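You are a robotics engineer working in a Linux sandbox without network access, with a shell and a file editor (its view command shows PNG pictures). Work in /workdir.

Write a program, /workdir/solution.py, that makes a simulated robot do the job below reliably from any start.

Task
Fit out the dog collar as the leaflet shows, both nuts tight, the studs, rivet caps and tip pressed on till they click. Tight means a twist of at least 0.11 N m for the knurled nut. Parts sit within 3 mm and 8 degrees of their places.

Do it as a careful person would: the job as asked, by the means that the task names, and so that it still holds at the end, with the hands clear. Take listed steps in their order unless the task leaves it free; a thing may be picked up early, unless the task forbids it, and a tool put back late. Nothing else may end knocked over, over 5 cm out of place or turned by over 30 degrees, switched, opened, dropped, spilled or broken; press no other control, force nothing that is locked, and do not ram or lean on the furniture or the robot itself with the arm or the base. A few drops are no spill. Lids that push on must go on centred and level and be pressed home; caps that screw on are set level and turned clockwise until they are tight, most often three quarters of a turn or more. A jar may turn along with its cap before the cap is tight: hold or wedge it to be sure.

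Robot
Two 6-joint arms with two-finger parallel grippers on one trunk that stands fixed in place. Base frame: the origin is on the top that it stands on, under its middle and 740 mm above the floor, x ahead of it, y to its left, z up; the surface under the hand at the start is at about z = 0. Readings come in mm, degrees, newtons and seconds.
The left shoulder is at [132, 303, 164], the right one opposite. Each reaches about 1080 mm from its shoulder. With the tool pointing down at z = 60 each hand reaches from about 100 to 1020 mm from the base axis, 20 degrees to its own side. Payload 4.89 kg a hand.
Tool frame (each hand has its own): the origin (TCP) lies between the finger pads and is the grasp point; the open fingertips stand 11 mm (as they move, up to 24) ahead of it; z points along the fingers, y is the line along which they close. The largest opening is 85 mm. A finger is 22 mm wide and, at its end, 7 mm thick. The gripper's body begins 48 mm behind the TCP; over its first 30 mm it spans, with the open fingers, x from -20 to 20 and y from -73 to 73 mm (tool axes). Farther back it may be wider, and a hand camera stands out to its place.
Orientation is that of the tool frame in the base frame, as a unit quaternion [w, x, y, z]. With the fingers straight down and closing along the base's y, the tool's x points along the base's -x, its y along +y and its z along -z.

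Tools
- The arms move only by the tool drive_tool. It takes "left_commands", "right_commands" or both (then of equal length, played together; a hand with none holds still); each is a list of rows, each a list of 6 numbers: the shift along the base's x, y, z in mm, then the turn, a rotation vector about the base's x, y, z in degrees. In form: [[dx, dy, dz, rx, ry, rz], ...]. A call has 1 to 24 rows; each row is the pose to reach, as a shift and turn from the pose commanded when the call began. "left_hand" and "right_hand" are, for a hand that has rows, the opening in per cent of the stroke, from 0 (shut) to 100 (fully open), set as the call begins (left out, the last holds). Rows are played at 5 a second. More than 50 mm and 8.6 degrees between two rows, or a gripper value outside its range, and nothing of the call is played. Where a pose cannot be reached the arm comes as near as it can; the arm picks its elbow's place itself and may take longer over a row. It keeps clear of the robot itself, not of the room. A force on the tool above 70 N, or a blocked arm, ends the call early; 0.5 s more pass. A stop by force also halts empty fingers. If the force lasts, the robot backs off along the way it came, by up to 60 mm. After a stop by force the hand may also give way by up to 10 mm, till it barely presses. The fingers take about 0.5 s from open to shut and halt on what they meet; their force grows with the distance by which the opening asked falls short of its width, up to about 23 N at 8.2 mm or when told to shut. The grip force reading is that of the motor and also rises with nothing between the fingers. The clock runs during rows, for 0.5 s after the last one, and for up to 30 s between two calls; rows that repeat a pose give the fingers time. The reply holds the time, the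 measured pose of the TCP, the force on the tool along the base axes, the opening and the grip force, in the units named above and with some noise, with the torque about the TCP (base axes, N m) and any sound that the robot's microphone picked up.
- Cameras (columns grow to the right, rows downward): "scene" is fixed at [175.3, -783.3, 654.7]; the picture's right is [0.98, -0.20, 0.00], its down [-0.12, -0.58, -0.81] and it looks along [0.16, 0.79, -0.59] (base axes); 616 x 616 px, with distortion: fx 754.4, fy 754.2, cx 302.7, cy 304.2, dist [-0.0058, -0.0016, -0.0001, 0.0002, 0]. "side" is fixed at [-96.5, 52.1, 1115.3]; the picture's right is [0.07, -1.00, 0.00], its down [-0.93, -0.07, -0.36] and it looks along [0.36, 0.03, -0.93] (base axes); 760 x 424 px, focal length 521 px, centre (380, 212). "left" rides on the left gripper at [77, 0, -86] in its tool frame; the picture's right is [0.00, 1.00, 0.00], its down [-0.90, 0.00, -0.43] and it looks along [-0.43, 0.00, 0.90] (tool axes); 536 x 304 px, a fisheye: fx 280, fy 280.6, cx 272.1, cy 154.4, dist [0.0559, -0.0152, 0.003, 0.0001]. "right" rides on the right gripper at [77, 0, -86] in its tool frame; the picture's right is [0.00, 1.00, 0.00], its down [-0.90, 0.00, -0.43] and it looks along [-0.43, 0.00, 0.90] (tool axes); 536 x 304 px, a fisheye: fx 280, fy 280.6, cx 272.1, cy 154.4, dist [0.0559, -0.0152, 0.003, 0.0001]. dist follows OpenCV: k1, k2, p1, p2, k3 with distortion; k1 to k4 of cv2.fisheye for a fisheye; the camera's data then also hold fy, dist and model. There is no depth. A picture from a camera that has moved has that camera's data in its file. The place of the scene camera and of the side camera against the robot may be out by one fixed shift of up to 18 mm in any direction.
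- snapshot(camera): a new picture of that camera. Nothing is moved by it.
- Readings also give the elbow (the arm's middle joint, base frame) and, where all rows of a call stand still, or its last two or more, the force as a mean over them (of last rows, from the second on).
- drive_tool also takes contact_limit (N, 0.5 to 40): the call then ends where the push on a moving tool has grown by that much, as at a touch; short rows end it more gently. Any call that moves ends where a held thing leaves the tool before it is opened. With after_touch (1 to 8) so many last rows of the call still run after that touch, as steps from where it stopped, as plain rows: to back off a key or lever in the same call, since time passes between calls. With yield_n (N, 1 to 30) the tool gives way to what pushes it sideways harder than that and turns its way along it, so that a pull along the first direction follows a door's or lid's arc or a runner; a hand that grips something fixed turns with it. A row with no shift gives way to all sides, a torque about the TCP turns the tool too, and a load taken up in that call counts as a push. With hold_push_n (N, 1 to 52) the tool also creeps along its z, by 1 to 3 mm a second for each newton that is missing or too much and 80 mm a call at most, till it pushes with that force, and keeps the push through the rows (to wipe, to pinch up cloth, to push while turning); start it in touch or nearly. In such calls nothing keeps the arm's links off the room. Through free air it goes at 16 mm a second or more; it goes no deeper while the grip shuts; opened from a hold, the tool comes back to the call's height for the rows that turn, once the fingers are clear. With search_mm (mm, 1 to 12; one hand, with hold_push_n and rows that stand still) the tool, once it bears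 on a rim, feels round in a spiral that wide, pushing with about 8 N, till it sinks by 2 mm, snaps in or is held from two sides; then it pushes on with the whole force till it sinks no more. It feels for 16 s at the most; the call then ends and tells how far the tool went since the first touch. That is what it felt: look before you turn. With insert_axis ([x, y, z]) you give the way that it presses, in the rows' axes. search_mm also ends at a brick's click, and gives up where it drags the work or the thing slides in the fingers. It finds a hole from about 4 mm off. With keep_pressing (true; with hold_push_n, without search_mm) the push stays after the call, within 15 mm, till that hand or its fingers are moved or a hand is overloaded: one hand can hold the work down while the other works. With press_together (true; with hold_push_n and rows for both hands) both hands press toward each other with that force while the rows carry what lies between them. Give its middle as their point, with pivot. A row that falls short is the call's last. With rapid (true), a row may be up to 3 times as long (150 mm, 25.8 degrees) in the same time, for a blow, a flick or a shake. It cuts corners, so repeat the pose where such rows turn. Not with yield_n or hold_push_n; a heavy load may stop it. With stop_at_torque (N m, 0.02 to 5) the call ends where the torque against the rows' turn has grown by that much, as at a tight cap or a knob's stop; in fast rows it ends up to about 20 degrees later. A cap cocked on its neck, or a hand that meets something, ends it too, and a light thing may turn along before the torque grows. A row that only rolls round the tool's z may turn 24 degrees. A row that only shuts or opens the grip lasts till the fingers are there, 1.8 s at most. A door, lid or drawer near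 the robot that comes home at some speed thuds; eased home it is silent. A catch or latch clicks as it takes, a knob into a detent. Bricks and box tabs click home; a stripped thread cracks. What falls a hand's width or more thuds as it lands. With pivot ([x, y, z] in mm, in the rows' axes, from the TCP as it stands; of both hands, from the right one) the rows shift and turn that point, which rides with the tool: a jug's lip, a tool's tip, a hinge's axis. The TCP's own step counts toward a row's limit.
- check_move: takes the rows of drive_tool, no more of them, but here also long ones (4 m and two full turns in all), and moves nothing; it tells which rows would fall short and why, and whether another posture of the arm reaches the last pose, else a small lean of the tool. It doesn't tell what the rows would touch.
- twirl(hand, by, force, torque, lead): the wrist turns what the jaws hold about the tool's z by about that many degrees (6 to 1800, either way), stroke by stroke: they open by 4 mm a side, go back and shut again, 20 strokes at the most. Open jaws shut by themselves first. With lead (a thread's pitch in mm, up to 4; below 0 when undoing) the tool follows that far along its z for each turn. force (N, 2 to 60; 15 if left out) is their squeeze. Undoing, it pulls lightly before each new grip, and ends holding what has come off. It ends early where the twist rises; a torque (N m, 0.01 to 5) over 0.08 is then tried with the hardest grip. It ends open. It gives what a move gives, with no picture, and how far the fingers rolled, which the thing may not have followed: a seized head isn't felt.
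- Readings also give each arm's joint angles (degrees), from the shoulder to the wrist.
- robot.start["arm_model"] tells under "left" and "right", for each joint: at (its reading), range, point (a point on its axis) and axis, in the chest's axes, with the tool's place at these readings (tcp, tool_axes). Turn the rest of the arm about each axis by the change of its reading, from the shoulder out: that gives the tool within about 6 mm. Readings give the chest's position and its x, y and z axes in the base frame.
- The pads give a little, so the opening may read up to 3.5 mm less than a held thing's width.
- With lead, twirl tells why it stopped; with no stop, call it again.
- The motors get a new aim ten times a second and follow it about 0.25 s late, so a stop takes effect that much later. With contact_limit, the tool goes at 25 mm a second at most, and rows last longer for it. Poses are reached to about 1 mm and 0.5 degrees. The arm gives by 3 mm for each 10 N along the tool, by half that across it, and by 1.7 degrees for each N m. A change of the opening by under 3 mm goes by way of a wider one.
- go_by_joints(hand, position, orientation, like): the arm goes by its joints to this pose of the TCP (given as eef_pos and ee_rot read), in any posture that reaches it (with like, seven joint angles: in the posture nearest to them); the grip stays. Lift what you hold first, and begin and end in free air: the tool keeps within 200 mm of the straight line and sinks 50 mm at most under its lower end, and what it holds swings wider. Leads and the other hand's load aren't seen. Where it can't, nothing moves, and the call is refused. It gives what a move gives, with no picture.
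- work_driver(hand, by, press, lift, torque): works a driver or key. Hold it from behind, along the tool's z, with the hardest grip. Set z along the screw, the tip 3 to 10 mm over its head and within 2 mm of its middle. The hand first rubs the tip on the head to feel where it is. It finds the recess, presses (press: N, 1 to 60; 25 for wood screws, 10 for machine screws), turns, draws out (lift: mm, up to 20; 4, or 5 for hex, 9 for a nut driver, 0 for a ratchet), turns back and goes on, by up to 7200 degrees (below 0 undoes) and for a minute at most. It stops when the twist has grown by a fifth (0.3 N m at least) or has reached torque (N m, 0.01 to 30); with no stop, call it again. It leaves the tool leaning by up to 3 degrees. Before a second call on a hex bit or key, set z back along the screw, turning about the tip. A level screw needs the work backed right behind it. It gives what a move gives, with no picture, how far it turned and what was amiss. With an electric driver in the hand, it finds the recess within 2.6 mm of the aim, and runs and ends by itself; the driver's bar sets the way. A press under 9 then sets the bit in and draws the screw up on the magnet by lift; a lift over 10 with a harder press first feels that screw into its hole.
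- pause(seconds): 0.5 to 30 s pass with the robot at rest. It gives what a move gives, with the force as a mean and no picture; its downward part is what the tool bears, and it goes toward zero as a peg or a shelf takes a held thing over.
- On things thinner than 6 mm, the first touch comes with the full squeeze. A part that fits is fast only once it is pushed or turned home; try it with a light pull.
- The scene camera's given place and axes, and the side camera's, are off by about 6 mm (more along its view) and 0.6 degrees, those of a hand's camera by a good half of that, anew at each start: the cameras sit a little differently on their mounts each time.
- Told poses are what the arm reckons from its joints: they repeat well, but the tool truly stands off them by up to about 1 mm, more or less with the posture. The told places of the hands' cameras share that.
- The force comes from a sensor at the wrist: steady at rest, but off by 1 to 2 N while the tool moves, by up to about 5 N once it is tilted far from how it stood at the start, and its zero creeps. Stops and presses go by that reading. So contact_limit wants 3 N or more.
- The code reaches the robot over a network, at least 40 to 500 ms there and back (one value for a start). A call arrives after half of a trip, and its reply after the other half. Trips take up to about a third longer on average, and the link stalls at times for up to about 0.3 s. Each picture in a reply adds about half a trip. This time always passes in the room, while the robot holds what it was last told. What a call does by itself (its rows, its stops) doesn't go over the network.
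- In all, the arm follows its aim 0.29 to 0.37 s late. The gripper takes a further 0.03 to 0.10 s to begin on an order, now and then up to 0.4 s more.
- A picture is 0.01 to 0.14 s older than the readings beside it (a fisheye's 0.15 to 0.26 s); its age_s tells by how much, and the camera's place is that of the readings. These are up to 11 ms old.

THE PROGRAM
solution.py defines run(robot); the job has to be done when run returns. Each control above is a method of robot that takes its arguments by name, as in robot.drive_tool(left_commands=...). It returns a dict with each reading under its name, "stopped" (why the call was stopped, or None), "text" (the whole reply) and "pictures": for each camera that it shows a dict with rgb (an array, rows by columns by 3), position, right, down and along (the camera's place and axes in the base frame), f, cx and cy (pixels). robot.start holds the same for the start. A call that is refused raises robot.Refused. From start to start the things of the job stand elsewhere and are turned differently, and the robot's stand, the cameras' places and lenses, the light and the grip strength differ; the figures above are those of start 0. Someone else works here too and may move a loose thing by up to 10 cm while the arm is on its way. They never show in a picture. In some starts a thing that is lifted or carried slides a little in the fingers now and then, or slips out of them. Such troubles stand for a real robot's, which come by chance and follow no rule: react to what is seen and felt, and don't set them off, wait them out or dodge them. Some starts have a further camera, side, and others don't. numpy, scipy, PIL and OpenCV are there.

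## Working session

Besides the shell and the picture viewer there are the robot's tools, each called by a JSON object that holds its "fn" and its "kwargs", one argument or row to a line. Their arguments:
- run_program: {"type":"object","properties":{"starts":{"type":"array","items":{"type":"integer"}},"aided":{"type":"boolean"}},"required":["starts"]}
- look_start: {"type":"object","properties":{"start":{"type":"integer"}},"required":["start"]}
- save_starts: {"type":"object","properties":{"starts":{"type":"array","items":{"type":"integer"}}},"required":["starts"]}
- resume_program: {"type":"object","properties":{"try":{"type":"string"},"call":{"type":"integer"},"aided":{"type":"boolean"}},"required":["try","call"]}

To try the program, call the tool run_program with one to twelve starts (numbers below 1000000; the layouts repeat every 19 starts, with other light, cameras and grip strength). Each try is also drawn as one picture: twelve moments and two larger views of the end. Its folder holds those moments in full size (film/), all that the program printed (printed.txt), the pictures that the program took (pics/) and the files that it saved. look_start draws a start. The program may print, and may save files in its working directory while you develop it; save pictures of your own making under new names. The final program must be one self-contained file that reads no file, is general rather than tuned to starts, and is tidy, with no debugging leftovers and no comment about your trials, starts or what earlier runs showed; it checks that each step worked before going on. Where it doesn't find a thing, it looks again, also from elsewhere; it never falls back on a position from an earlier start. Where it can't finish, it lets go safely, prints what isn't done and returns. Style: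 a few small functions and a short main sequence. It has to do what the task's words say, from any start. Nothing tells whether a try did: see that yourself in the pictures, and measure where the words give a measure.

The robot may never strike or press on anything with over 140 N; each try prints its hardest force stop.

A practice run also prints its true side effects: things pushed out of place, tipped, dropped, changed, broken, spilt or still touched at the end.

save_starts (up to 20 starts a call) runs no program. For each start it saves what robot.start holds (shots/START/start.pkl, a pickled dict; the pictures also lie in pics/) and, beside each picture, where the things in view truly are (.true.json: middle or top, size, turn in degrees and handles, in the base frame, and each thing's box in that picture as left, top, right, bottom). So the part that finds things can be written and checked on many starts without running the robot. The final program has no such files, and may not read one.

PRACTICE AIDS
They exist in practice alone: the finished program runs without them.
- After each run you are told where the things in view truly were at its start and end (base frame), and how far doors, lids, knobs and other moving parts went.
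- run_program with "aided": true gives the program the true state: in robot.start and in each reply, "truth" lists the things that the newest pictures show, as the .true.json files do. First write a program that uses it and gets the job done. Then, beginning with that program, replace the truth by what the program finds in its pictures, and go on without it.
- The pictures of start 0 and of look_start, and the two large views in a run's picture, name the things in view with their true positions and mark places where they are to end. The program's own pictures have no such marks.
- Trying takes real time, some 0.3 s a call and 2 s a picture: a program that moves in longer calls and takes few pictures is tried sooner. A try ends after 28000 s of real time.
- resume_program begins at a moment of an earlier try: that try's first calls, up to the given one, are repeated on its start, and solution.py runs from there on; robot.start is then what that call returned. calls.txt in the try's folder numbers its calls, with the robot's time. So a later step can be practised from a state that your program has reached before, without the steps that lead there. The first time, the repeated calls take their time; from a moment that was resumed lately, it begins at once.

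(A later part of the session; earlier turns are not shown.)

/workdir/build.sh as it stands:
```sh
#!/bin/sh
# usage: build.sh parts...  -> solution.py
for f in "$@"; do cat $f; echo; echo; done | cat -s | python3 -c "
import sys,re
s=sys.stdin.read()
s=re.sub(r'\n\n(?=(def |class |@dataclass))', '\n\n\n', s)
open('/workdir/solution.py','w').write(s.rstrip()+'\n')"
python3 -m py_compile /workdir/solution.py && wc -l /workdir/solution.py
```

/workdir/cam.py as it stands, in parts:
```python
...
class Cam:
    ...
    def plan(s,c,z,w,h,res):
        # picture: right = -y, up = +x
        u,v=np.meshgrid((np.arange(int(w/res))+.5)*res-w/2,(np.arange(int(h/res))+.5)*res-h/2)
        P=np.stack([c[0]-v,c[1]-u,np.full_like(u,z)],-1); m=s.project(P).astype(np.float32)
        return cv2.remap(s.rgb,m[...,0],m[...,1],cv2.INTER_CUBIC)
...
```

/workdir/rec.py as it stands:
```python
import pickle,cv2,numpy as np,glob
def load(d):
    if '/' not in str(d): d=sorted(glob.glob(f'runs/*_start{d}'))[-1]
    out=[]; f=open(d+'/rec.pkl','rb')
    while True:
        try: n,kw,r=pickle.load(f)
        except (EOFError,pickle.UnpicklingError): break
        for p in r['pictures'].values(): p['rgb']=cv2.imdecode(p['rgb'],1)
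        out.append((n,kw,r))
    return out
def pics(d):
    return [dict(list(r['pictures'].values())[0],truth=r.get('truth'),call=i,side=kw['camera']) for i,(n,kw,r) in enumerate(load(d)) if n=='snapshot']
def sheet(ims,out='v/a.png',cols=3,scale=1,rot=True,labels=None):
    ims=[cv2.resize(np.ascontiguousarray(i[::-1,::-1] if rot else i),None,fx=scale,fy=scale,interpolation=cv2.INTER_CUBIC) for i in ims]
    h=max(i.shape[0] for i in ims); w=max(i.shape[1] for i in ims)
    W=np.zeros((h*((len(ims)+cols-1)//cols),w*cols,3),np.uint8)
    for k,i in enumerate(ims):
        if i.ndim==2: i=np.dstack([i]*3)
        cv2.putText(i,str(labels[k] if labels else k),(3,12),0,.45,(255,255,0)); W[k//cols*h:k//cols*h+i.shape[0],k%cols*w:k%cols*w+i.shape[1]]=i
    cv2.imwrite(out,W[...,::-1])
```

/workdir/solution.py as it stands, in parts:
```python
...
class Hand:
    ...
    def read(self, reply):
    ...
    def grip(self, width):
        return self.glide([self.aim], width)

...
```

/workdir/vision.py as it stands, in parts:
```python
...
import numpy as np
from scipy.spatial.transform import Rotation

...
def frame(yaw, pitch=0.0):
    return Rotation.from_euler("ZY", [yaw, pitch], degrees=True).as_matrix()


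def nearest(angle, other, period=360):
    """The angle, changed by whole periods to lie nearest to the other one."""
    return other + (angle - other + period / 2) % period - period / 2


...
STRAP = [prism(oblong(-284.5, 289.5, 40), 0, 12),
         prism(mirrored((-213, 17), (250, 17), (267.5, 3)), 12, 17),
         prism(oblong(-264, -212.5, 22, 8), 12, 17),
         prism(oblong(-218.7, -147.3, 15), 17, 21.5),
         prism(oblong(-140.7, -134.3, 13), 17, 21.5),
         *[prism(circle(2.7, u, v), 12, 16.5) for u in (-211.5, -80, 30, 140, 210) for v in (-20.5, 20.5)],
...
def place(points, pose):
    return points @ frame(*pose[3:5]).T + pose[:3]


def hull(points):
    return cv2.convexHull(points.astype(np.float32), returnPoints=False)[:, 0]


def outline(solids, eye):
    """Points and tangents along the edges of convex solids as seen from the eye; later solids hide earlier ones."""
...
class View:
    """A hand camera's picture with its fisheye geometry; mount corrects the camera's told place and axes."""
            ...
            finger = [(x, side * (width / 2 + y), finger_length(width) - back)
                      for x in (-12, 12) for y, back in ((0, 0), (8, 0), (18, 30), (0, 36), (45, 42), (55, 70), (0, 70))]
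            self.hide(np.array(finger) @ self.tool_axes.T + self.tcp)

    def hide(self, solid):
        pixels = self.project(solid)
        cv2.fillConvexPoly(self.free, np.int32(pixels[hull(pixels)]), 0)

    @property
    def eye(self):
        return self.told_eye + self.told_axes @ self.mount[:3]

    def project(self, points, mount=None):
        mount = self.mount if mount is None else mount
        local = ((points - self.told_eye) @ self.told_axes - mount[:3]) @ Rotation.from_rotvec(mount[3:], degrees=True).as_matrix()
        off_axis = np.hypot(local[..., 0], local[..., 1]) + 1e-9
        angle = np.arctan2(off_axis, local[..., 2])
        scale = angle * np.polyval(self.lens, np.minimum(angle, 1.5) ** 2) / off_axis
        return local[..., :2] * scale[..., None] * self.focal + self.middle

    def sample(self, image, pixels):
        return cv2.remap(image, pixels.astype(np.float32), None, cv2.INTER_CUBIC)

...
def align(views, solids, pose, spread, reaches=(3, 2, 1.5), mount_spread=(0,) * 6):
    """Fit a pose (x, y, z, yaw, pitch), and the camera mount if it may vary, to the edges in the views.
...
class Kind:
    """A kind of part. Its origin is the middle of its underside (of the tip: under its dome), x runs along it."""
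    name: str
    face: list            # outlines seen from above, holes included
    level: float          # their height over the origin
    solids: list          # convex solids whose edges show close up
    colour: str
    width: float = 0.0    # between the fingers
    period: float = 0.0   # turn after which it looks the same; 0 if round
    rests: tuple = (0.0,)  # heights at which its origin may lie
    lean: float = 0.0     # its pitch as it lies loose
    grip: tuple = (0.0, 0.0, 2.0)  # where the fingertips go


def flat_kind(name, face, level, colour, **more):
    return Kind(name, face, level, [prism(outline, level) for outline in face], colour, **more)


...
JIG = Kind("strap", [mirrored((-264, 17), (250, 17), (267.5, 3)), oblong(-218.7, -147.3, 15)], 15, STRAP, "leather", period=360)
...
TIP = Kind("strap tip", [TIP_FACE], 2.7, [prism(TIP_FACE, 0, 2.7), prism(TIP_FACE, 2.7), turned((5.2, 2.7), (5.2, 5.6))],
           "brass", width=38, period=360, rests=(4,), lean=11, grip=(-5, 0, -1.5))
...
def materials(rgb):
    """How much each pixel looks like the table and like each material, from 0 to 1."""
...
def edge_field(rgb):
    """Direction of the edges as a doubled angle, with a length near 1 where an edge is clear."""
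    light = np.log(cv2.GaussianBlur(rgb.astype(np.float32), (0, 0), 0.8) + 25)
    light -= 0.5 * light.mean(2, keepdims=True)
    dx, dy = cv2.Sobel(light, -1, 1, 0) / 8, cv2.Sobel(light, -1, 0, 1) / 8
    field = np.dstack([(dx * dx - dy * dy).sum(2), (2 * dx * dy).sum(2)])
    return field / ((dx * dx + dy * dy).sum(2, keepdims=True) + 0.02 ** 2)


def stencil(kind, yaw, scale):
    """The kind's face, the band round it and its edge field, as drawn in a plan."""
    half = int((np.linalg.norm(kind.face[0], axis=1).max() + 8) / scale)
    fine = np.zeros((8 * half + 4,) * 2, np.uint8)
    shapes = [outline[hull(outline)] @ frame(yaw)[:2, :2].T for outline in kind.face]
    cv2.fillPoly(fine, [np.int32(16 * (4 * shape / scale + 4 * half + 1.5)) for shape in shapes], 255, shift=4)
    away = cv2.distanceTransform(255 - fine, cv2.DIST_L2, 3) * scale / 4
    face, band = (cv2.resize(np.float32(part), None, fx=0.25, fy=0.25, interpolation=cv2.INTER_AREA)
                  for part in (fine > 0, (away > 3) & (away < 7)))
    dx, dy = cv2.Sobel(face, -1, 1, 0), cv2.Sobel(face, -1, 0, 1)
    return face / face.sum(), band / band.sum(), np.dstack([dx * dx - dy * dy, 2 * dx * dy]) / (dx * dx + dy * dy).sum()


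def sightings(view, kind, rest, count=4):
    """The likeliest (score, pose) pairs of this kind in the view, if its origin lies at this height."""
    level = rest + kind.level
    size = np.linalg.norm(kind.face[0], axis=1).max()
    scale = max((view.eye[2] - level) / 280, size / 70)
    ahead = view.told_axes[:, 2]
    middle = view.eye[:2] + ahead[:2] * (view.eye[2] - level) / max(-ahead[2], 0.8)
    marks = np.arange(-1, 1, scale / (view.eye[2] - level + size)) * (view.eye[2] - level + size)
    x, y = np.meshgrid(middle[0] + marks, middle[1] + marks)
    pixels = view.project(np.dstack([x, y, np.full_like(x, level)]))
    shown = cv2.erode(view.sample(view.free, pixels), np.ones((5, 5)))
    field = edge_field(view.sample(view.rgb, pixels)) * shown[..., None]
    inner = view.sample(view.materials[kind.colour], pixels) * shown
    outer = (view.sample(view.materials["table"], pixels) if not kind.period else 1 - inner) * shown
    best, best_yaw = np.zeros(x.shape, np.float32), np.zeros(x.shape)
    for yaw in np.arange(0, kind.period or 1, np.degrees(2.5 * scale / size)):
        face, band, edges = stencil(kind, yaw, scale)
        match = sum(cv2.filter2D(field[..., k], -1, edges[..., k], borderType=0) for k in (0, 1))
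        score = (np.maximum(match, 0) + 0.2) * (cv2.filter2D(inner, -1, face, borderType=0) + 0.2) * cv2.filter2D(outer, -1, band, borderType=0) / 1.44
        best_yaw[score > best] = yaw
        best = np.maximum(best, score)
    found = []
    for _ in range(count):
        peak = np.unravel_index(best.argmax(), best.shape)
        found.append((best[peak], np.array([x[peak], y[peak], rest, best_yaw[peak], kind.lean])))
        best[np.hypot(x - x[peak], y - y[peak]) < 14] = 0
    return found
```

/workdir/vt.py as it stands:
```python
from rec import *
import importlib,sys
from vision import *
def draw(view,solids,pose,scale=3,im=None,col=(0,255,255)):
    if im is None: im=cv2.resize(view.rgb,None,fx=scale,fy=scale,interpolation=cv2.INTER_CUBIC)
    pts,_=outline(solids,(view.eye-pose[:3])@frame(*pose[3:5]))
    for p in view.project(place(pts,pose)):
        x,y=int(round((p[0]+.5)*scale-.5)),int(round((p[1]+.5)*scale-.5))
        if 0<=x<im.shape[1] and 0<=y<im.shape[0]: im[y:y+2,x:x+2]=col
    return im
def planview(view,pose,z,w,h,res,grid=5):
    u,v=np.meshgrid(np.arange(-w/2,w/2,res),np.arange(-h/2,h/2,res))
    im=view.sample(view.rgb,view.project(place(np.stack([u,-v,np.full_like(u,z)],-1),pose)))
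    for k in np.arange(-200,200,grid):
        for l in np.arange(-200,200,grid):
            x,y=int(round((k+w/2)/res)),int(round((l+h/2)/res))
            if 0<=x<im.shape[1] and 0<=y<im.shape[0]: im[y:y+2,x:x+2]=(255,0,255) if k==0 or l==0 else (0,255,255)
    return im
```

```bash
cd /workdir
python3 - <<'E'
s=open('/workdir/vision.py').read()
i=s.index('def stencil(')
s=s[:i]+'''def stencil(kind, yaw, scale):
    """The kind's face, the band round it and its edge field, as drawn in a plan."""
    half = int((kind.radius + 8) / scale)
    fine = np.zeros((8 * half + 4,) * 2, np.uint8)
    shapes = [outline[hull(outline)] @ frame(yaw)[:2, :2].T for outline in kind.face]
    cv2.fillPoly(fine, [np.int32(16 * (4 * shape / scale + 4 * half + 1.5)) for shape in shapes], 255, shift=4)
    away = cv2.distanceTransform(255 - fine, cv2.DIST_L2, 3) * scale / 4
    face, band = (cv2.resize(np.float32(part), None, fx=0.25, fy=0.25, interpolation=cv2.INTER_AREA)
                  for part in (fine > 0, (away > 3) & (away < 7)))
    dx, dy = cv2.Sobel(face, -1, 1, 0), cv2.Sobel(face, -1, 0, 1)
    strength = (dx * dx + dy * dy).sum()
    return np.array([face / face.sum(), band / band.sum(), (dx * dx - dy * dy) / strength, 2 * dx * dy / strength])


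def evidence(view, kind, grid):
    """Plans of what speaks for the kind, in the order of its stencil."""
    pixels = view.project(grid)
    shown = cv2.erode(view.sample(view.free, pixels), np.ones((5, 5)))
    inner = view.sample(view.materials[kind.colour], pixels)
    outer = 1 - inner if kind.period else view.sample(view.materials["table"], pixels)
    return np.array([inner, outer, *edge_field(view.sample(view.rgb, pixels))]) * shown


def sightings(views, middles, reach, kind, rest, count=4):
    """Each view's likeliest (score, pose) pairs for a part of this kind that rests at this height near a middle."""
    level = rest + kind.level
    scale = max((views[0].eye[2] - level) / 280, kind.radius / 70)
    size = fft.next_fast_len(int(2 * (reach + kind.radius + 8) / scale), True)
    offsets = (np.indices((size, size)).T - size / 2) * scale
    grids = [np.dstack([middle[:2] + offsets, np.full((size, size), level)]) for middle in middles]
    spectra = fft.rfft2(np.float32([evidence(view, kind, grid) for view, grid in zip(views, grids)]))
    best, best_yaw = np.zeros((2, len(views), size, size), np.float32)
    for yaw in np.arange(0, kind.period or 1, np.degrees(2.5 * scale / kind.radius)):
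        pattern = stencil(kind, yaw, scale)
        products = spectra * fft.rfft2(pattern, (size, size)).conj()
        products[:, 2] += products[:, 3]
        inner, outer, match = fft.irfft2(products[:, :3], (size, size)).swapaxes(0, 1)
        score = (np.maximum(match, 0) + 0.2) * (inner + 0.2) * outer / 1.44
        best_yaw[score > best] = yaw
        best = np.maximum(best, score)
    half, found = len(pattern[0]) // 2, []
    for scores, yaws, grid in zip(best[:, :-2 * half, :-2 * half], best_yaw, grids):
        places = grid[half:-half, half:-half, :2]
        for _ in range(count):
            peak = np.unravel_index(scores.argmax(), scores.shape)
            found.append((scores[peak], np.r_[places[peak], rest, yaws[peak], kind.lean]))
            scores[np.linalg.norm(places - places[peak], axis=2) < 14] = 0
    return sorted(found, key=lambda sighting: -sighting[0])
'''
s=s.replace('''    field = np.dstack([(dx * dx - dy * dy).sum(2), (2 * dx * dy).sum(2)])
    return field / ((dx * dx + dy * dy).sum(2, keepdims=True) + 0.02 ** 2)''','''    return np.array([dx * dx - dy * dy, 2 * dx * dy]).sum(3) / ((dx * dx + dy * dy).sum(2) + 0.02 ** 2)''')
s=s.replace("from scipy.spatial","from scipy import fft\nfrom scipy.spatial")
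s=s.replace('''# where the fingertips go
''','''# where the fingertips go

    @property
    def radius(self):
        return np.linalg.norm(self.face[0], axis=1).max()
''')
s=s.replace('''    def project(self''','''    @property
    def focus(self):
        """Where the camera's axis meets the table."""
        return self.eye - self.told_axes[:, 2] * self.eye[2] / self.told_axes[2, 2]

    def project(self''')
open('/workdir/vision.py','w').write(s)
E
cat > data.py <<'E'
from vt import *
import time,re,os
np.set_printoptions(precision=2,suppress=True,linewidth=170)
RUN={int(d.split('start')[1]):d for d in glob.glob('runs/01[345]_start*')}
def views(d,n=None):
    mount=np.zeros(6); out=[]; w=85
    for name,kw,r in load(d):
        if 'right_width' in r: w=r['right_width']; last=r
        if name=='snapshot':
            v=View(list(r['pictures'].values())[0],mount,w); v.truth=r.get('truth') or []; v.reading=last; out.append(v)
            if len(out)==n: break
    return out
def strap_truth(V):
    t=[t for v in V for t in v.truth if t['name']=='collar strap'][0]; return np.array([t['centre'][0],t['centre'][1]+2,0,t['yaw'],0.])
E
cat > t_strap.py <<'E'
from data import *
M={}
for s in sorted(RUN):
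    V=views(RUN[s],13); T=strap_truth(V); t0=time.time()
    S=sightings(V[:1],[V[0].focus],350,JIG,0); t1=time.time()-t0
    p=S[0][1]; p[3]=nearest(p[3],0)
    q,sh=align(V[:1],STRAP,p,[20,20,0,3,0],(6,4,3,2))
    q2,sh2=align(V[1:5],STRAP,q,[10,10,0,2,0],(5,3,2))
    q3,sh3=align(V[10:13],STRAP,q2,[3,3,0,1,0],(9,7,5,3,2,1.5,1.5),[4,4,4,.4,.4,.4])
    M[s]=(V[0].mount.copy(),q3)
    print(s,np.array([x[0] for x in S[:2]]),(p-T)[[0,1,3]],f'{t1:.1f}s',(q-T)[[0,1,3]],f'{sh:.2f}',(q2-T)[[0,1,3]],f'{sh2:.2f}',(q3-T)[[0,1,3]],f'{sh3:.2f}',V[0].mount)
pickle.dump(M,open('mounts.pkl','wb'))
E
python3 t_strap.py
```

```text
0 [0.55 0.53] [ 3.97 -2.63  0.11] 1.1s [ 3.91 -2.96  0.04] 0.86 [ 2.96 -2.54  0.02] 0.83 [0.5  0.3  0.11] 0.74 [ 2.33 -1.73  0.52  0.21  0.11 -0.09]
1 [0.63 0.57] [-5.4  -3.23  0.11] 1.1s [-4.21 -2.88  0.08] 0.91 [-3.9  -3.09  0.02] 0.79 [-1.94 -1.95  0.04] 0.54 [ 1.79  1.04 -1.84 -0.12 -0.21 -0.02]
2 [0.47 0.45] [-1.6  -2.8   0.11] 1.3s [-2.63 -1.55  0.5 ] 0.86 [-3.53 -1.23  0.09] 0.44 [ 0.55 -0.76  0.31] 0.70 [ 1.31  2.2  -0.24 -0.23 -0.11  0.18]
3 [0.63 0.56] [ 1.65 -2.89  0.11] 1.2s [ 1.31 -4.11  0.06] 0.84 [ 1.95 -3.58 -0.06] 0.55 [ 0.87 -0.32  0.07] 0.74 [ 2.13 -1.17 -2.46 -0.19  0.21  0.04]
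4 [0.55 0.48] [ 2.14 -6.    0.11] 1.1s [ 0.58 -5.53  0.16] 0.74 [ 0.03 -4.6   0.09] 0.58 [ 0.22 -0.28  0.1 ] 0.71 [ 3.46 -0.22  5.05  0.17  0.15  0.03]
5 [0.67 0.6 ] [-0.69  0.08  0.11] 1.4s [ 0.26 -2.1  -0.15] 0.89 [ 0.56 -1.24 -0.03] 0.71 [-0.18 -0.07 -0.1 ] 0.73 [ 0.66 -0.44 -2.44 -0.19  0.1  -0.01]
6 [0.56 0.48] [-0.95 -2.04  0.11] 1.3s [-2.43 -0.49 -0.01] 0.73 [-2.42  0.62  0.02] 0.67 [-0.32  0.39 -0.07] 0.66 [-0.22  0.92  3.95 -0.24 -0.13  0.04]
7 [0.64 0.54] [ 0.32 -2.19  0.11] 1.4s [-0.61 -1.    0.53] 0.82 [-1.05 -0.63  0.2 ] 0.47 [0.61 0.49 0.43] 0.74 [ 0.91  0.97 -3.54 -0.13  0.03  0.13]
8 [0.61 0.54] [-2.47 -7.27  0.11] 1.5s [-4.41 -5.53  0.24] 0.88 [-3.82 -4.81  0.06] 0.68 [-0.42 -0.63  0.06] 0.73 [ 1.31  1.91 -1.25 -0.3   0.31  0.29]
9 [0.56 0.5 ] [ 1.73 -5.51  0.11] 1.4s [ 1.57 -3.01  0.06] 0.64 [ 1.08 -2.01  0.09] 0.49 [ 0.5  -0.64 -0.02] 0.72 [-0.71  1.7  -7.44  0.03  0.31  0.11]
10 [0.69 0.61] [-5.75 -0.19  0.11] 1.2s [-7.25 -0.03  0.27] 0.74 [-7.6  -0.    0.04] 0.50 [-1.99  1.78 -0.03] 0.53 [ 1.62  1.22  5.45 -0.65 -0.    0.24]
11 [0.5  0.45] [-1.41  2.88  0.11] 1.1s [-1.31  0.73 -0.35] 0.71 [-1.03  0.26 -0.  ] 0.46 [-1.52  0.21 -0.34] 0.69 [-0.89 -0.73  4.75  0.02  0.07 -0.04]
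12 [0.52 0.48] [0.54 8.8  0.11] 1.2s [-0.19  4.1   0.19] 0.79 [-0.08  2.53  0.06] 0.59 [0.41 0.01 0.2 ] 0.71 [-0.71 -1.47  2.16 -0.04 -0.28 -0.08]
13 [0.6  0.53] [-0.71 -4.66  0.11] 1.3s [ 0.71 -2.64 -0.18] 0.78 [ 0.89 -2.43 -0.11] 0.69 [ 0.62 -0.98 -0.17] 0.68 [ 1.3   1.93 -3.7   0.01  0.03 -0.03]
14 [0.47 0.44] [2.88 0.16 0.11] 1.3s [ 2.49  1.26 -0.33] 0.88 [ 2.36  0.39 -0.1 ] 0.67 [-0.48 -0.76 -0.21] 0.69 [-1.44 -1.84 -0.09  0.15 -0.02 -0.16]
15 [0.48 0.42] [-2.89 -7.05  0.11] 1.2s [-1.46 -4.83  0.  ] 0.84 [-0.8  -5.44  0.04] 0.71 [ 0.04 -0.01  0.06] 0.72 [ 5.87 -0.29  2.18 -0.06 -0.12 -0.09]
16 [0.44 0.43] [-1.95 -2.58  0.11] 1.3s [-0.48 -1.38  0.15] 0.66 [-0.2  -0.58  0.13] 0.45 [0.24 0.3  0.09] 0.70 [ 0.06  0.19 -7.93 -0.32  0.17  0.09]
17 [0.76 0.65] [-1.7  -2.19  0.11] 1.1s [-1.82 -1.35 -0.21] 0.82 [-1.7  -1.52  0.03] 0.56 [-0.51  0.41 -0.27] 0.76 [ 0.61  2.51 -4.08  0.01  0.03  0.01]
18 [0.56 0.53] [-3.    2.4   0.11] 1.2s [-1.61 -0.07 -0.04] 0.88 [-1.23 -0.74  0.01] 0.83 [ 0.72 -0.55 -0.16] 0.73 [ 0.65  0.08 -0.14 -0.35 -0.1   0.01]
```

```bash
cd /workdir && cat > t_strap2.py <<'E'
from data import *
M={}
for s in sorted(RUN):
    V=views(RUN[s],13); T=strap_truth(V)+[0,.1,0,0,0]; t0=time.time()
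    S=sightings(V[:1],[V[0].focus],350,JIG,0,3)
    R=[align(V[:1],STRAP,x[1],[20,20,0,3,0],(6,4,3,2)) for x in S]
    q=max(R,key=lambda r:r[1])[0]; q[3]=nearest(q[3],0); o=[]
    MS=[4,4,6,.4,.4,.4]
    for plan in ([([0,11],(6,4,3)),([0,10,11,12],(16,12,9,7,5,3,2,1.5,1.5))],
                 [([0,1,2,3,4,11],(6,4,3)),([0,1,2,3,4,10,11,12],(16,12,9,7,5,3,2,1.5,1.5))]):
        V[0].mount[:]=0; p=q.copy(); t0=time.time()
        for idx,re in plan: p,sh=align([V[i] for i in idx],STRAP,p,[8,8,0,1,0],re,MS)
        o+=[(p-T)[[0,1,3]],f'{sh:.2f}',V[0].mount.copy(),f'{time.time()-t0:.0f}s']
    M[s]=(V[0].mount.copy(),p)
    print(s,np.array([r[1] for r in R]),*o)
pickle.dump(M,open('mounts.pkl','wb'))
E
python3 t_strap2.py
```

```text
0 [0.86 0.35 0.45] [1.08 0.21 0.35] 0.79 [ 1.97 -1.96  0.53  0.13  0.23 -0.28] 1s [ 0.14  0.19 -0.02] 0.83 [ 2.62 -1.22  0.53  0.35  0.02  0.09] 2s
1 [0.91 0.49 0.41] [0.29 0.26 0.06] 0.81 [ 3.54  2.65 -0.48 -0.28 -0.06  0.01] 1s [ 0.04  0.27 -0.  ] 0.85 [ 3.41  2.82 -0.57 -0.24 -0.01  0.11] 2s
2 [0.86 0.34 0.42] [ 1.28 -0.86  0.59] 0.76 [ 1.    2.19 -0.23 -0.23 -0.01 -0.09] 1s [-0.4  -0.9  -0.07] 0.77 [ 1.65  2.71 -0.28 -0.07 -0.23  0.55] 2s
3 [0.84 0.4  0.37] [ 1.14 -0.43  0.18] 0.79 [ 2.06 -1.26 -2.45 -0.21  0.24 -0.07] 1s [ 0.14 -0.48 -0.23] 0.79 [ 2.44 -0.29 -2.85  0.09  0.14  0.38] 2s
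4 [0.74 0.48 0.52] [ 0.97 -0.38  0.4 ] 0.78 [ 3.19 -0.58  5.09  0.06  0.24 -0.26] 1s [-0.09 -0.39 -0.  ] 0.77 [ 3.47 -0.7   5.09 -0.01  0.16  0.15] 2s
5 [0.89 0.52 0.4 ] [-0.22 -0.16 -0.13] 0.79 [ 0.41  0.1  -2.56 -0.03  0.18  0.05] 1s [ 0.03 -0.16 -0.01] 0.83 [ 0.19 -0.12 -2.93 -0.12  0.26 -0.04] 2s
6 [0.73 0.45 0.45] [0.49 0.27 0.24] 0.71 [-0.77  1.67  3.83  0.02  0.05 -0.21] 1s [-0.07  0.23  0.03] 0.73 [-0.68  1.43  3.57 -0.06  0.03 -0.02] 2s
7 [0.82 0.48 0.48] [1.16 0.39 0.64] 0.80 [ 0.68  0.78 -3.54 -0.19  0.1  -0.09] 1s [-0.42  0.37  0.04] 0.80 [ 1.26  0.66 -3.61 -0.24 -0.07  0.53] 2s
8 [0.88 0.44 0.4 ] [-0.78 -0.72 -0.08] 0.80 [ 1.16  2.03 -1.27 -0.27  0.35  0.45] 1s [-0.69 -0.7  -0.03] 0.84 [ 1.28  1.95 -1.26 -0.3   0.32  0.42] 2s
9 [0.64 0.44 0.37] [ 1.72 -0.72  0.45] 0.80 [-1.46  1.58 -7.44 -0.01  0.54 -0.32] 1s [ 0.49 -0.8  -0.02] 0.79 [-1.08  2.45 -7.8   0.25  0.43  0.16] 2s
10 [0.74 0.49 0.49] [ 1.   -0.44  0.28] 0.81 [-0.87  3.67  6.63 -0.48  0.14 -0.02] 1s [ 0.05 -0.42 -0.07] 0.81 [-0.85  3.83  6.63 -0.43  0.12  0.33] 2s
11 [0.71 0.35 0.47] [-0.47  0.1   0.08] 0.76 [-1.52 -1.25  4.85 -0.18  0.28 -0.42] 1s [-0.73  0.1  -0.01] 0.76 [-1.51 -1.18  4.7  -0.17  0.28 -0.3 ] 2s
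12 [0.79 0.4  0.47] [-0.67 -0.09 -0.22] 0.77 [ 0.32 -1.73  2.23 -0.13 -0.6   0.31] 1s [-0.29 -0.1  -0.05] 0.77 [-0.26 -1.98  2.32 -0.23 -0.41  0.2 ] 2s
13 [0.78 0.37 0.32] [ 0.97 -1.08 -0.03] 0.74 [ 1.07  2.11 -3.71  0.06  0.11 -0.13] 1s [ 0.77 -1.09 -0.11] 0.76 [ 1.22  2.27 -3.83  0.12  0.06 -0.06] 2s
14 [0.88 0.38 0.44] [ 0.19 -0.86  0.05] 0.78 [-1.69 -2.1  -0.05  0.06  0.06 -0.39] 1s [-0.13 -0.89 -0.06] 0.79 [-1.78 -1.95 -0.11  0.09  0.09 -0.24] 2s
15 [0.84 0.46 0.46] [ 0.12 -0.14  0.1 ] 0.76 [ 6.01 -0.77  2.23 -0.22 -0.17 -0.13] 1s [-0.03 -0.17  0.03] 0.77 [ 5.79 -0.75  1.97 -0.22 -0.09  0.01] 2s
16 [0.66 0.31 0.35] [1.3  0.2  0.51] 0.76 [-0.48  0.04 -7.91 -0.37  0.34 -0.28] 1s [0.21 0.17 0.1 ] 0.76 [-0.13  0.26 -8.28 -0.33  0.26  0.15] 2s
17 [0.82 0.48 0.47] [0.92 0.31 0.28] 0.81 [-0.35  2.24 -4.02 -0.08  0.33 -0.48] 1s [0.26 0.3  0.03] 0.80 [-0.28  2.37 -4.2  -0.06  0.32 -0.2 ] 2s
18 [0.88 0.37 0.45] [ 1.28 -0.65  0.06] 0.80 [ 0.64 -0.19 -0.06 -0.44 -0.08 -0.16] 1s [ 1.05 -0.63 -0.01] 0.82 [ 0.5  -0.03 -0.18 -0.4  -0.04 -0.08] 2s
```

```bash
cd /workdir && cat > t_parts.py <<'E'
from data import *
M=pickle.load(open('mounts.pkl','rb'))
TN={'buckle':'buckle','lead ring':'lead ring','cover tab':'cover tab','name plate':'name plate','knurled nut':'knurled nut','rivet cap':'rivet cap','cone stud':'cone stud','red stud':'stone stud','teal stud':'stone stud','strap tip':'strap tip'}
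def cands(V,kind,strap):
    S=sightings(V,[v.focus for v in V],270,kind,kind.rests[0]); U=[]
    for sc,p in S:
        if p[0]>strap[0]+230: continue
        for u in U:
            d=np.hypot(*(p-u[1])[:2])
            if d<5: u[0].append(sc)
            if d<14: break
        else: U.append(([sc],p))
    return sorted([(sum(np.multiply((s+[0])[:2],(.6,.4))),p) for s,p in U],key=lambda a:-a[0])
if __name__=='__main__':
  kinds=[globals()[k] for k in sys.argv[1].split(',')]; F=[]
  for s in map(int,sys.argv[2:]) if sys.argv[2:] else sorted(RUN):
    V=views(RUN[s],10); V[0].mount[:]=M[s][0]; T=[t for v in V[1:] for t in v.truth]; o=[]
    for kind in kinds:
        t0=time.time(); C=cands(V[1:],kind,M[s][1]); n=1 if kind.period else 2; good=[]; bad=[]
        for sc,p in C[:8]:
            t=min(T,key=lambda t:np.hypot(*(t['centre'][:2]-p[:2]))); d=np.hypot(*(t['centre'][:2]-p[:2]))
            if t['name']==TN[kind.name] and d<8 and len(good)<n: good.append(f'{sc:.2f}'+(f'~{d:.0f}' if d>2.5 and kind is not TIP else '')+(f"/{nearest(p[3]-t['yaw'],0,kind.period):.0f}" if kind.period and abs(nearest(p[3]-t['yaw'],0,kind.period))>6 else ''))
            elif not bad: bad.append(f"{sc:.2f}{'!' if len(good)<n else ''}"+(t['name'][:3] if d<10 else f'({p[0]:.0f},{p[1]:.0f})'))
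        o.append(f"{kind.name[:4]} {' '.join(good)} x{' '.join(bad)}".ljust(30))
    print(str(s).rjust(2),'|'.join(o),f'{time.time()-t0:.1f}s',flush=True)
E
(python3 t_parts.py NUT,CAP,CONE,RED,TEAL > v/o1.txt &  python3 t_parts.py BUCKLE,RING,TAB,PLATE,TIP 0 1 2 3 4 5 6 7 8 9 > v/o2.txt; wait); cat v/o1.txt v/o2.txt
```

```text
 0 knur 0.87 0.80 x0.46riv       |rive 0.73 0.70 x0.50knu       |cone 0.54 0.39 x0.32(341,-250)|red  0.80 0.79 x0.15riv       |teal 0.84 0.79 x0.15sto        0.5s
 1 knur 0.82 0.74 x0.38riv       |rive 0.81 0.70 x0.56knu       |cone 0.43 0.39~5 x0.32(343,347)|red  0.78 0.73 x0.15sto       |teal 0.87 0.74 x0.15sto        0.5s
 2 knur 0.81 0.67 x0.44riv       |rive 0.82 0.72 x0.52knu       |cone 0.39 0.37~4 x0.56!(285,558)|red  0.75 0.71 x0.15riv       |teal 0.88 0.72 x0.15riv        0.6s
 3 knur 0.91 0.73 x0.49riv       |rive 0.76 0.62 x0.45knu       |cone 0.43~4 0.42 x0.32(390,349)|red  0.71 0.66 x0.16sto       |teal 0.90 0.88 x0.15riv        0.6s
 4 knur 0.88 0.83 x0.47riv       |rive 0.81 0.55 x0.45knu       |cone 0.45 0.42 x0.35let       |red  0.76 0.73 x0.15riv       |teal 0.83 0.75 x0.25(271,580)  0.5s
 5 knur 0.73 0.71 x0.44riv       |rive 0.69 0.55 x0.47knu       |cone 0.56 0.43 x0.37(291,-249)|red  0.79 0.75 x0.15sto       |teal 0.85 0.83~3 x0.15sto      0.6s
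 6 knur 0.86 0.78 x0.47riv       |rive 0.75 0.50 x0.44knu       |cone 0.45~4 0.44 x0.60!(284,531)|red  0.63 0.61~3 x0.16riv     |teal 0.81 0.39 x0.16riv        0.5s
 7 knur 0.82 0.76 x0.53riv       |rive 0.80 0.58 x0.48knu       |cone 0.52 0.32 x0.30(287,380) |red  0.81 0.74 x0.15sto       |teal 0.85 0.83 x0.20(270,581)  0.7s
 8 knur 0.77 0.69 x0.39(266,568) |rive 0.65 0.59 x0.45knu       |cone 0.52 0.44 x0.35(290,-249)|red  0.79 0.75 x0.15riv       |teal 0.88 0.75 x0.15riv        0.6s
 9 knur 0.87 0.59 x0.28(150,-241)|rive 0.44 0.32 x0.41!knu      |cone 0.55~3 0.40 x0.24(19,37) |red  0.55~3 0.35 x0.15sto     |teal 0.76 0.36 x0.14sto        0.6s
10 knur 0.91 0.85 x0.35riv       |rive 0.60 0.50 x0.49knu       |cone 0.44 0.43 x0.53!(284,559)|red  0.76 0.73 x0.15sto       |teal 0.88 0.86 x0.15sto        0.5s
11 knur 0.80 0.65 x0.52riv       |rive 0.85 0.53 x0.48knu       |cone 0.46 0.38 x0.24(18,39)   |red  0.71 0.69 x0.16sto       |teal 0.91 0.85 x0.15riv        0.7s
12 knur 0.79 0.65 x0.56riv       |rive 0.86 0.54 x0.47knu       |cone 0.46 0.33 x0.38!knu      |red  0.76 0.67 x0.15sto       |teal 0.87 0.83 x0.15riv        0.5s
13 knur 0.83 0.74 x0.38(267,569) |rive 0.57 x0.46!knu           |cone 0.40 0.39 x0.32(291,-252)|red  0.68 0.60 x0.15riv       |teal 0.86 0.75 x0.15riv        0.7s
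14 knur 0.90 0.88 x0.56riv       |rive 0.83 0.82 x0.46knu       |cone 0.54 0.47 x0.38(341,-300)|red  0.70 0.62 x0.16sto       |teal 0.90 0.86 x0.15riv        0.5s
15 knur 0.81 0.64 x0.39riv       |rive 0.63 0.59 x0.47knu       |cone 0.45 0.35 x0.28(285,455) |red  0.78 0.73 x0.15riv       |teal 0.83 0.77 x0.30(271,581)  0.6s
16 knur 0.93 0.92 x0.54riv       |rive 0.88 0.81 x0.49knu       |cone 0.58 0.39 x0.32(280,559) |red  0.78 0.78 x0.15sto       |teal 0.88 0.77 x0.15sto        0.6s
17 knur 0.86 0.70 x0.53riv       |rive 0.82 0.58 x0.44knu       |cone 0.38~4 0.33 x0.53!(284,561)|red  0.79 0.75 x0.16sto       |teal 0.86 0.82 x0.16sto        0.7s
18 knur 0.80~3 0.74 x0.42riv     |rive 0.66 0.64 x0.50knu       |cone 0.52~3 0.39~4 x0.29(292,-200)|red  0.71 0.70 x0.15sto       |teal 0.87 0.82 x0.15riv        0.6s
 0 buck 0.41 x0.31lea            |lead 0.54 x0.31(240,212)      |cove 0.76 x0.40(244,171)      |name 0.65 x0.29(189,163)      |stra 0.81 x0.32(366,-225)      3.0s
 1 buck 0.61 x0.32lea            |lead 0.61 x0.28(224,85)       |cove 0.83 x0.43(345,136)      |name 0.59~3 x0.34(219,243)    |stra 0.77 x0.33(371,324)       3.3s
 2 buck 0.53 x0.26(263,31)       |lead 0.28 x0.33!buc           |cove 0.82~3 x0.40(274,73)     |name 0.74 x0.37(214,61)       |stra 0.63 x0.33(421,219)       3.1s
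 3 buck 0.32 x0.28lea            |lead 0.50 x0.30(304,131)      |cove 0.87 x0.44(305,174)      |name 0.65 x0.35(312,288)      |stra 0.63 x0.39(307,126)       3.0s
 4 buck 0.21 x0.26!(294,-16)     |lead 0.15 x0.32!(292,-20)     |cove 0.83 x0.41(291,-4)       |name  x0.34!(297,136)         |stra 0.48 x0.38(289,42)        3.1s
 5 buck 0.52 x0.28(217,121)      |lead 0.46 x0.31(216,174)      |cove 0.82 x0.49(297,-51)      |name 0.77 x0.42(161,134)      |stra 0.83 x0.32(265,572)       3.1s
 6 buck 0.39 x0.28(288,-153)     |lead 0.24 x0.43!str           |cove 0.84 x0.43(289,-106)     |name 0.70 x0.38(232,-107)     |stra 0.85 x0.38(440,210)       2.9s
 7 buck 0.33 x0.26lea            |lead 0.47 x0.27(231,-90)      |cove 0.70 x0.36(238,-78)      |name 0.78 x0.43(185,-58)      |stra 0.74 x0.32(229,-93)       3.7s
 8 buck 0.28 x0.26lea            |lead 0.43 x0.32(208,188)      |cove 0.84 x0.46(294,135)      |name 0.70 x0.45(380,-456)     |stra 0.85 x0.29(265,569)       4.5s
 9 buck 0.36 x0.28lea            |lead 0.51 x0.32(302,115)      |cove 0.84 x0.44(300,130)      |name 0.56 x0.36(308,273)      |stra 0.84 x0.38(298,180)       3.4s
```

```bash
cd /workdir && cat > t_show.py <<'E'
from t_parts import *
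ims=[];lab=[]
for s in (4,6,2,8,3):
    V=views(RUN[s],10); V[0].mount[:]=M[s][0]; T=[t for v in V[1:] for t in v.truth]
    t=[t for t in T if t['name']=='lead ring'][0]; c=np.array([*t['centre'][:2],0,t['yaw'],0.]); c[:3]=place(np.array([25.,0,0]),c)
    v=min(V[6:],key=lambda v:abs(v.eye[1]-c[1]))
    u,w=np.meshgrid(np.arange(-120,120,.6),np.arange(-60,60,.6)); px=v.project(place(np.stack([u,-w,np.full_like(u,15.5)],-1),c))
    ims+=[v.sample(v.rgb,px),np.uint8(255*np.clip(np.dstack([v.sample(v.materials[k],px) for k in('leather','brass','steel')]),0,1))]
    e=edge_field(v.sample(v.rgb,px[::2,::2])); ims+=[cv2.resize(np.uint8(255*np.clip(np.hypot(*e),0,1)),None,fx=2,fy=2)]; lab+=[s]*3
sheet(ims,cols=3,rot=False,labels=lab)
E
python3 t_show.py
```

```text
(no output)
```

View /workdir/v/a.png

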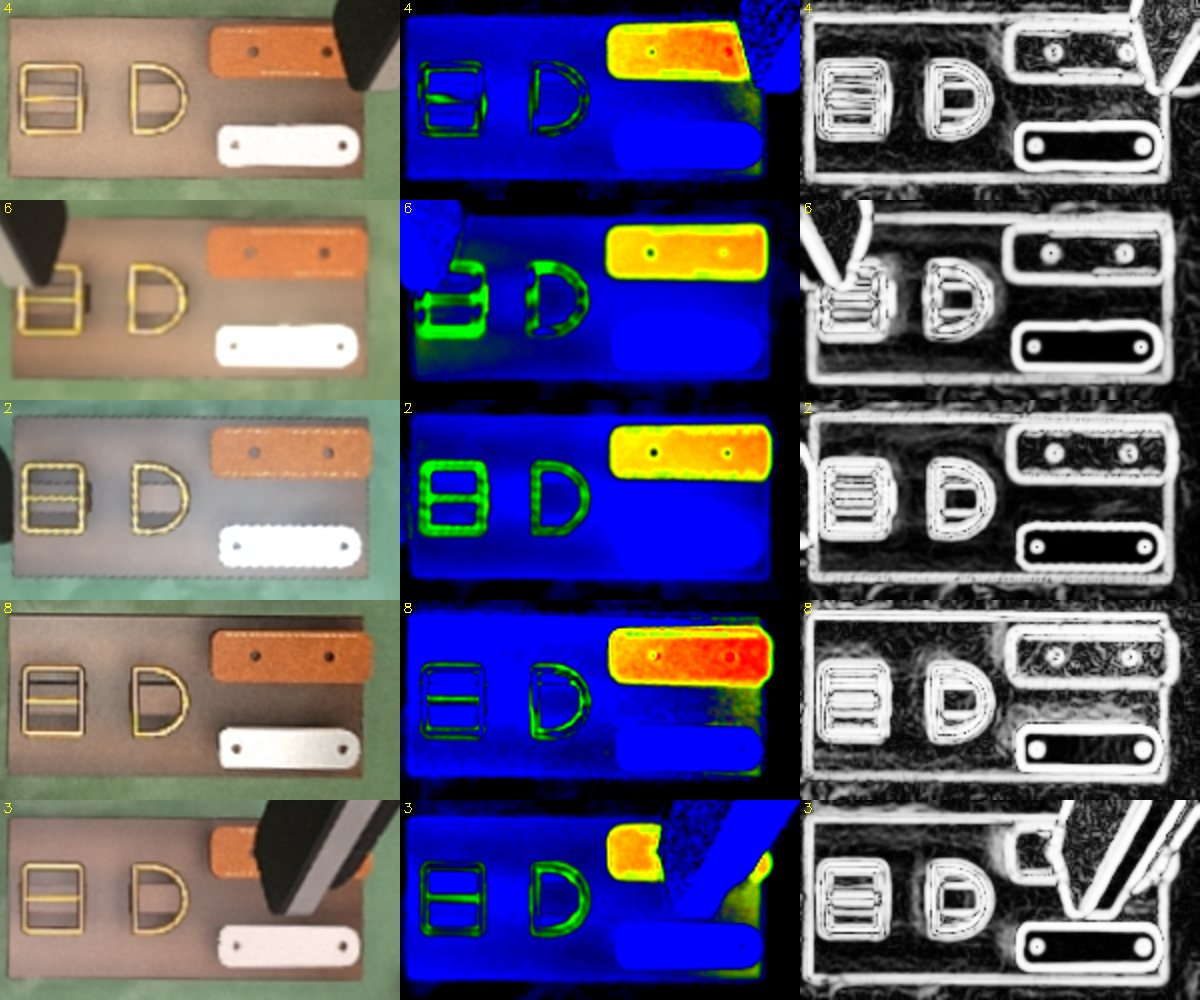

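```bash
cd /workdir && cat > t_show2.py <<'E'
from t_parts import *
ims=[];lab=[]
for s in (4,6,2,8,13,9):
    V=views(RUN[s]); V[0].mount[:]=M[s][0]
    for name in ('buckle','lead ring','name plate','cover tab','strap tip'):
        c=[(np.hypot(*(t['centre'][:2]-(v.tcp+v.tool_axes[:,2]*22)[:2])),i,t) for i,v in enumerate(V) if i>12 and i%2 for t in v.truth if t['name']==name]
        d,i,t=min(c,key=lambda a:a[0]); v=V[i]; c=np.array([*t['centre'][:2],0,t['yaw'],0.])
        u,w=np.meshgrid(np.arange(-55,55,.35),np.arange(-32,32,.35)); px=v.project(place(np.stack([u,-w,np.full_like(u,15.5 if name!='strap tip' else 6)],-1),c))
        im=v.sample(v.rgb,px); f=v.sample(v.free,px); im[cv2.Canny(f*255,50,100)>0]=(0,255,255)
        ims.append(im); lab.append(s)
sheet(ims,cols=5,rot=False,labels=lab)
E
python3 t_show2.py
```

```text
(no output)
```

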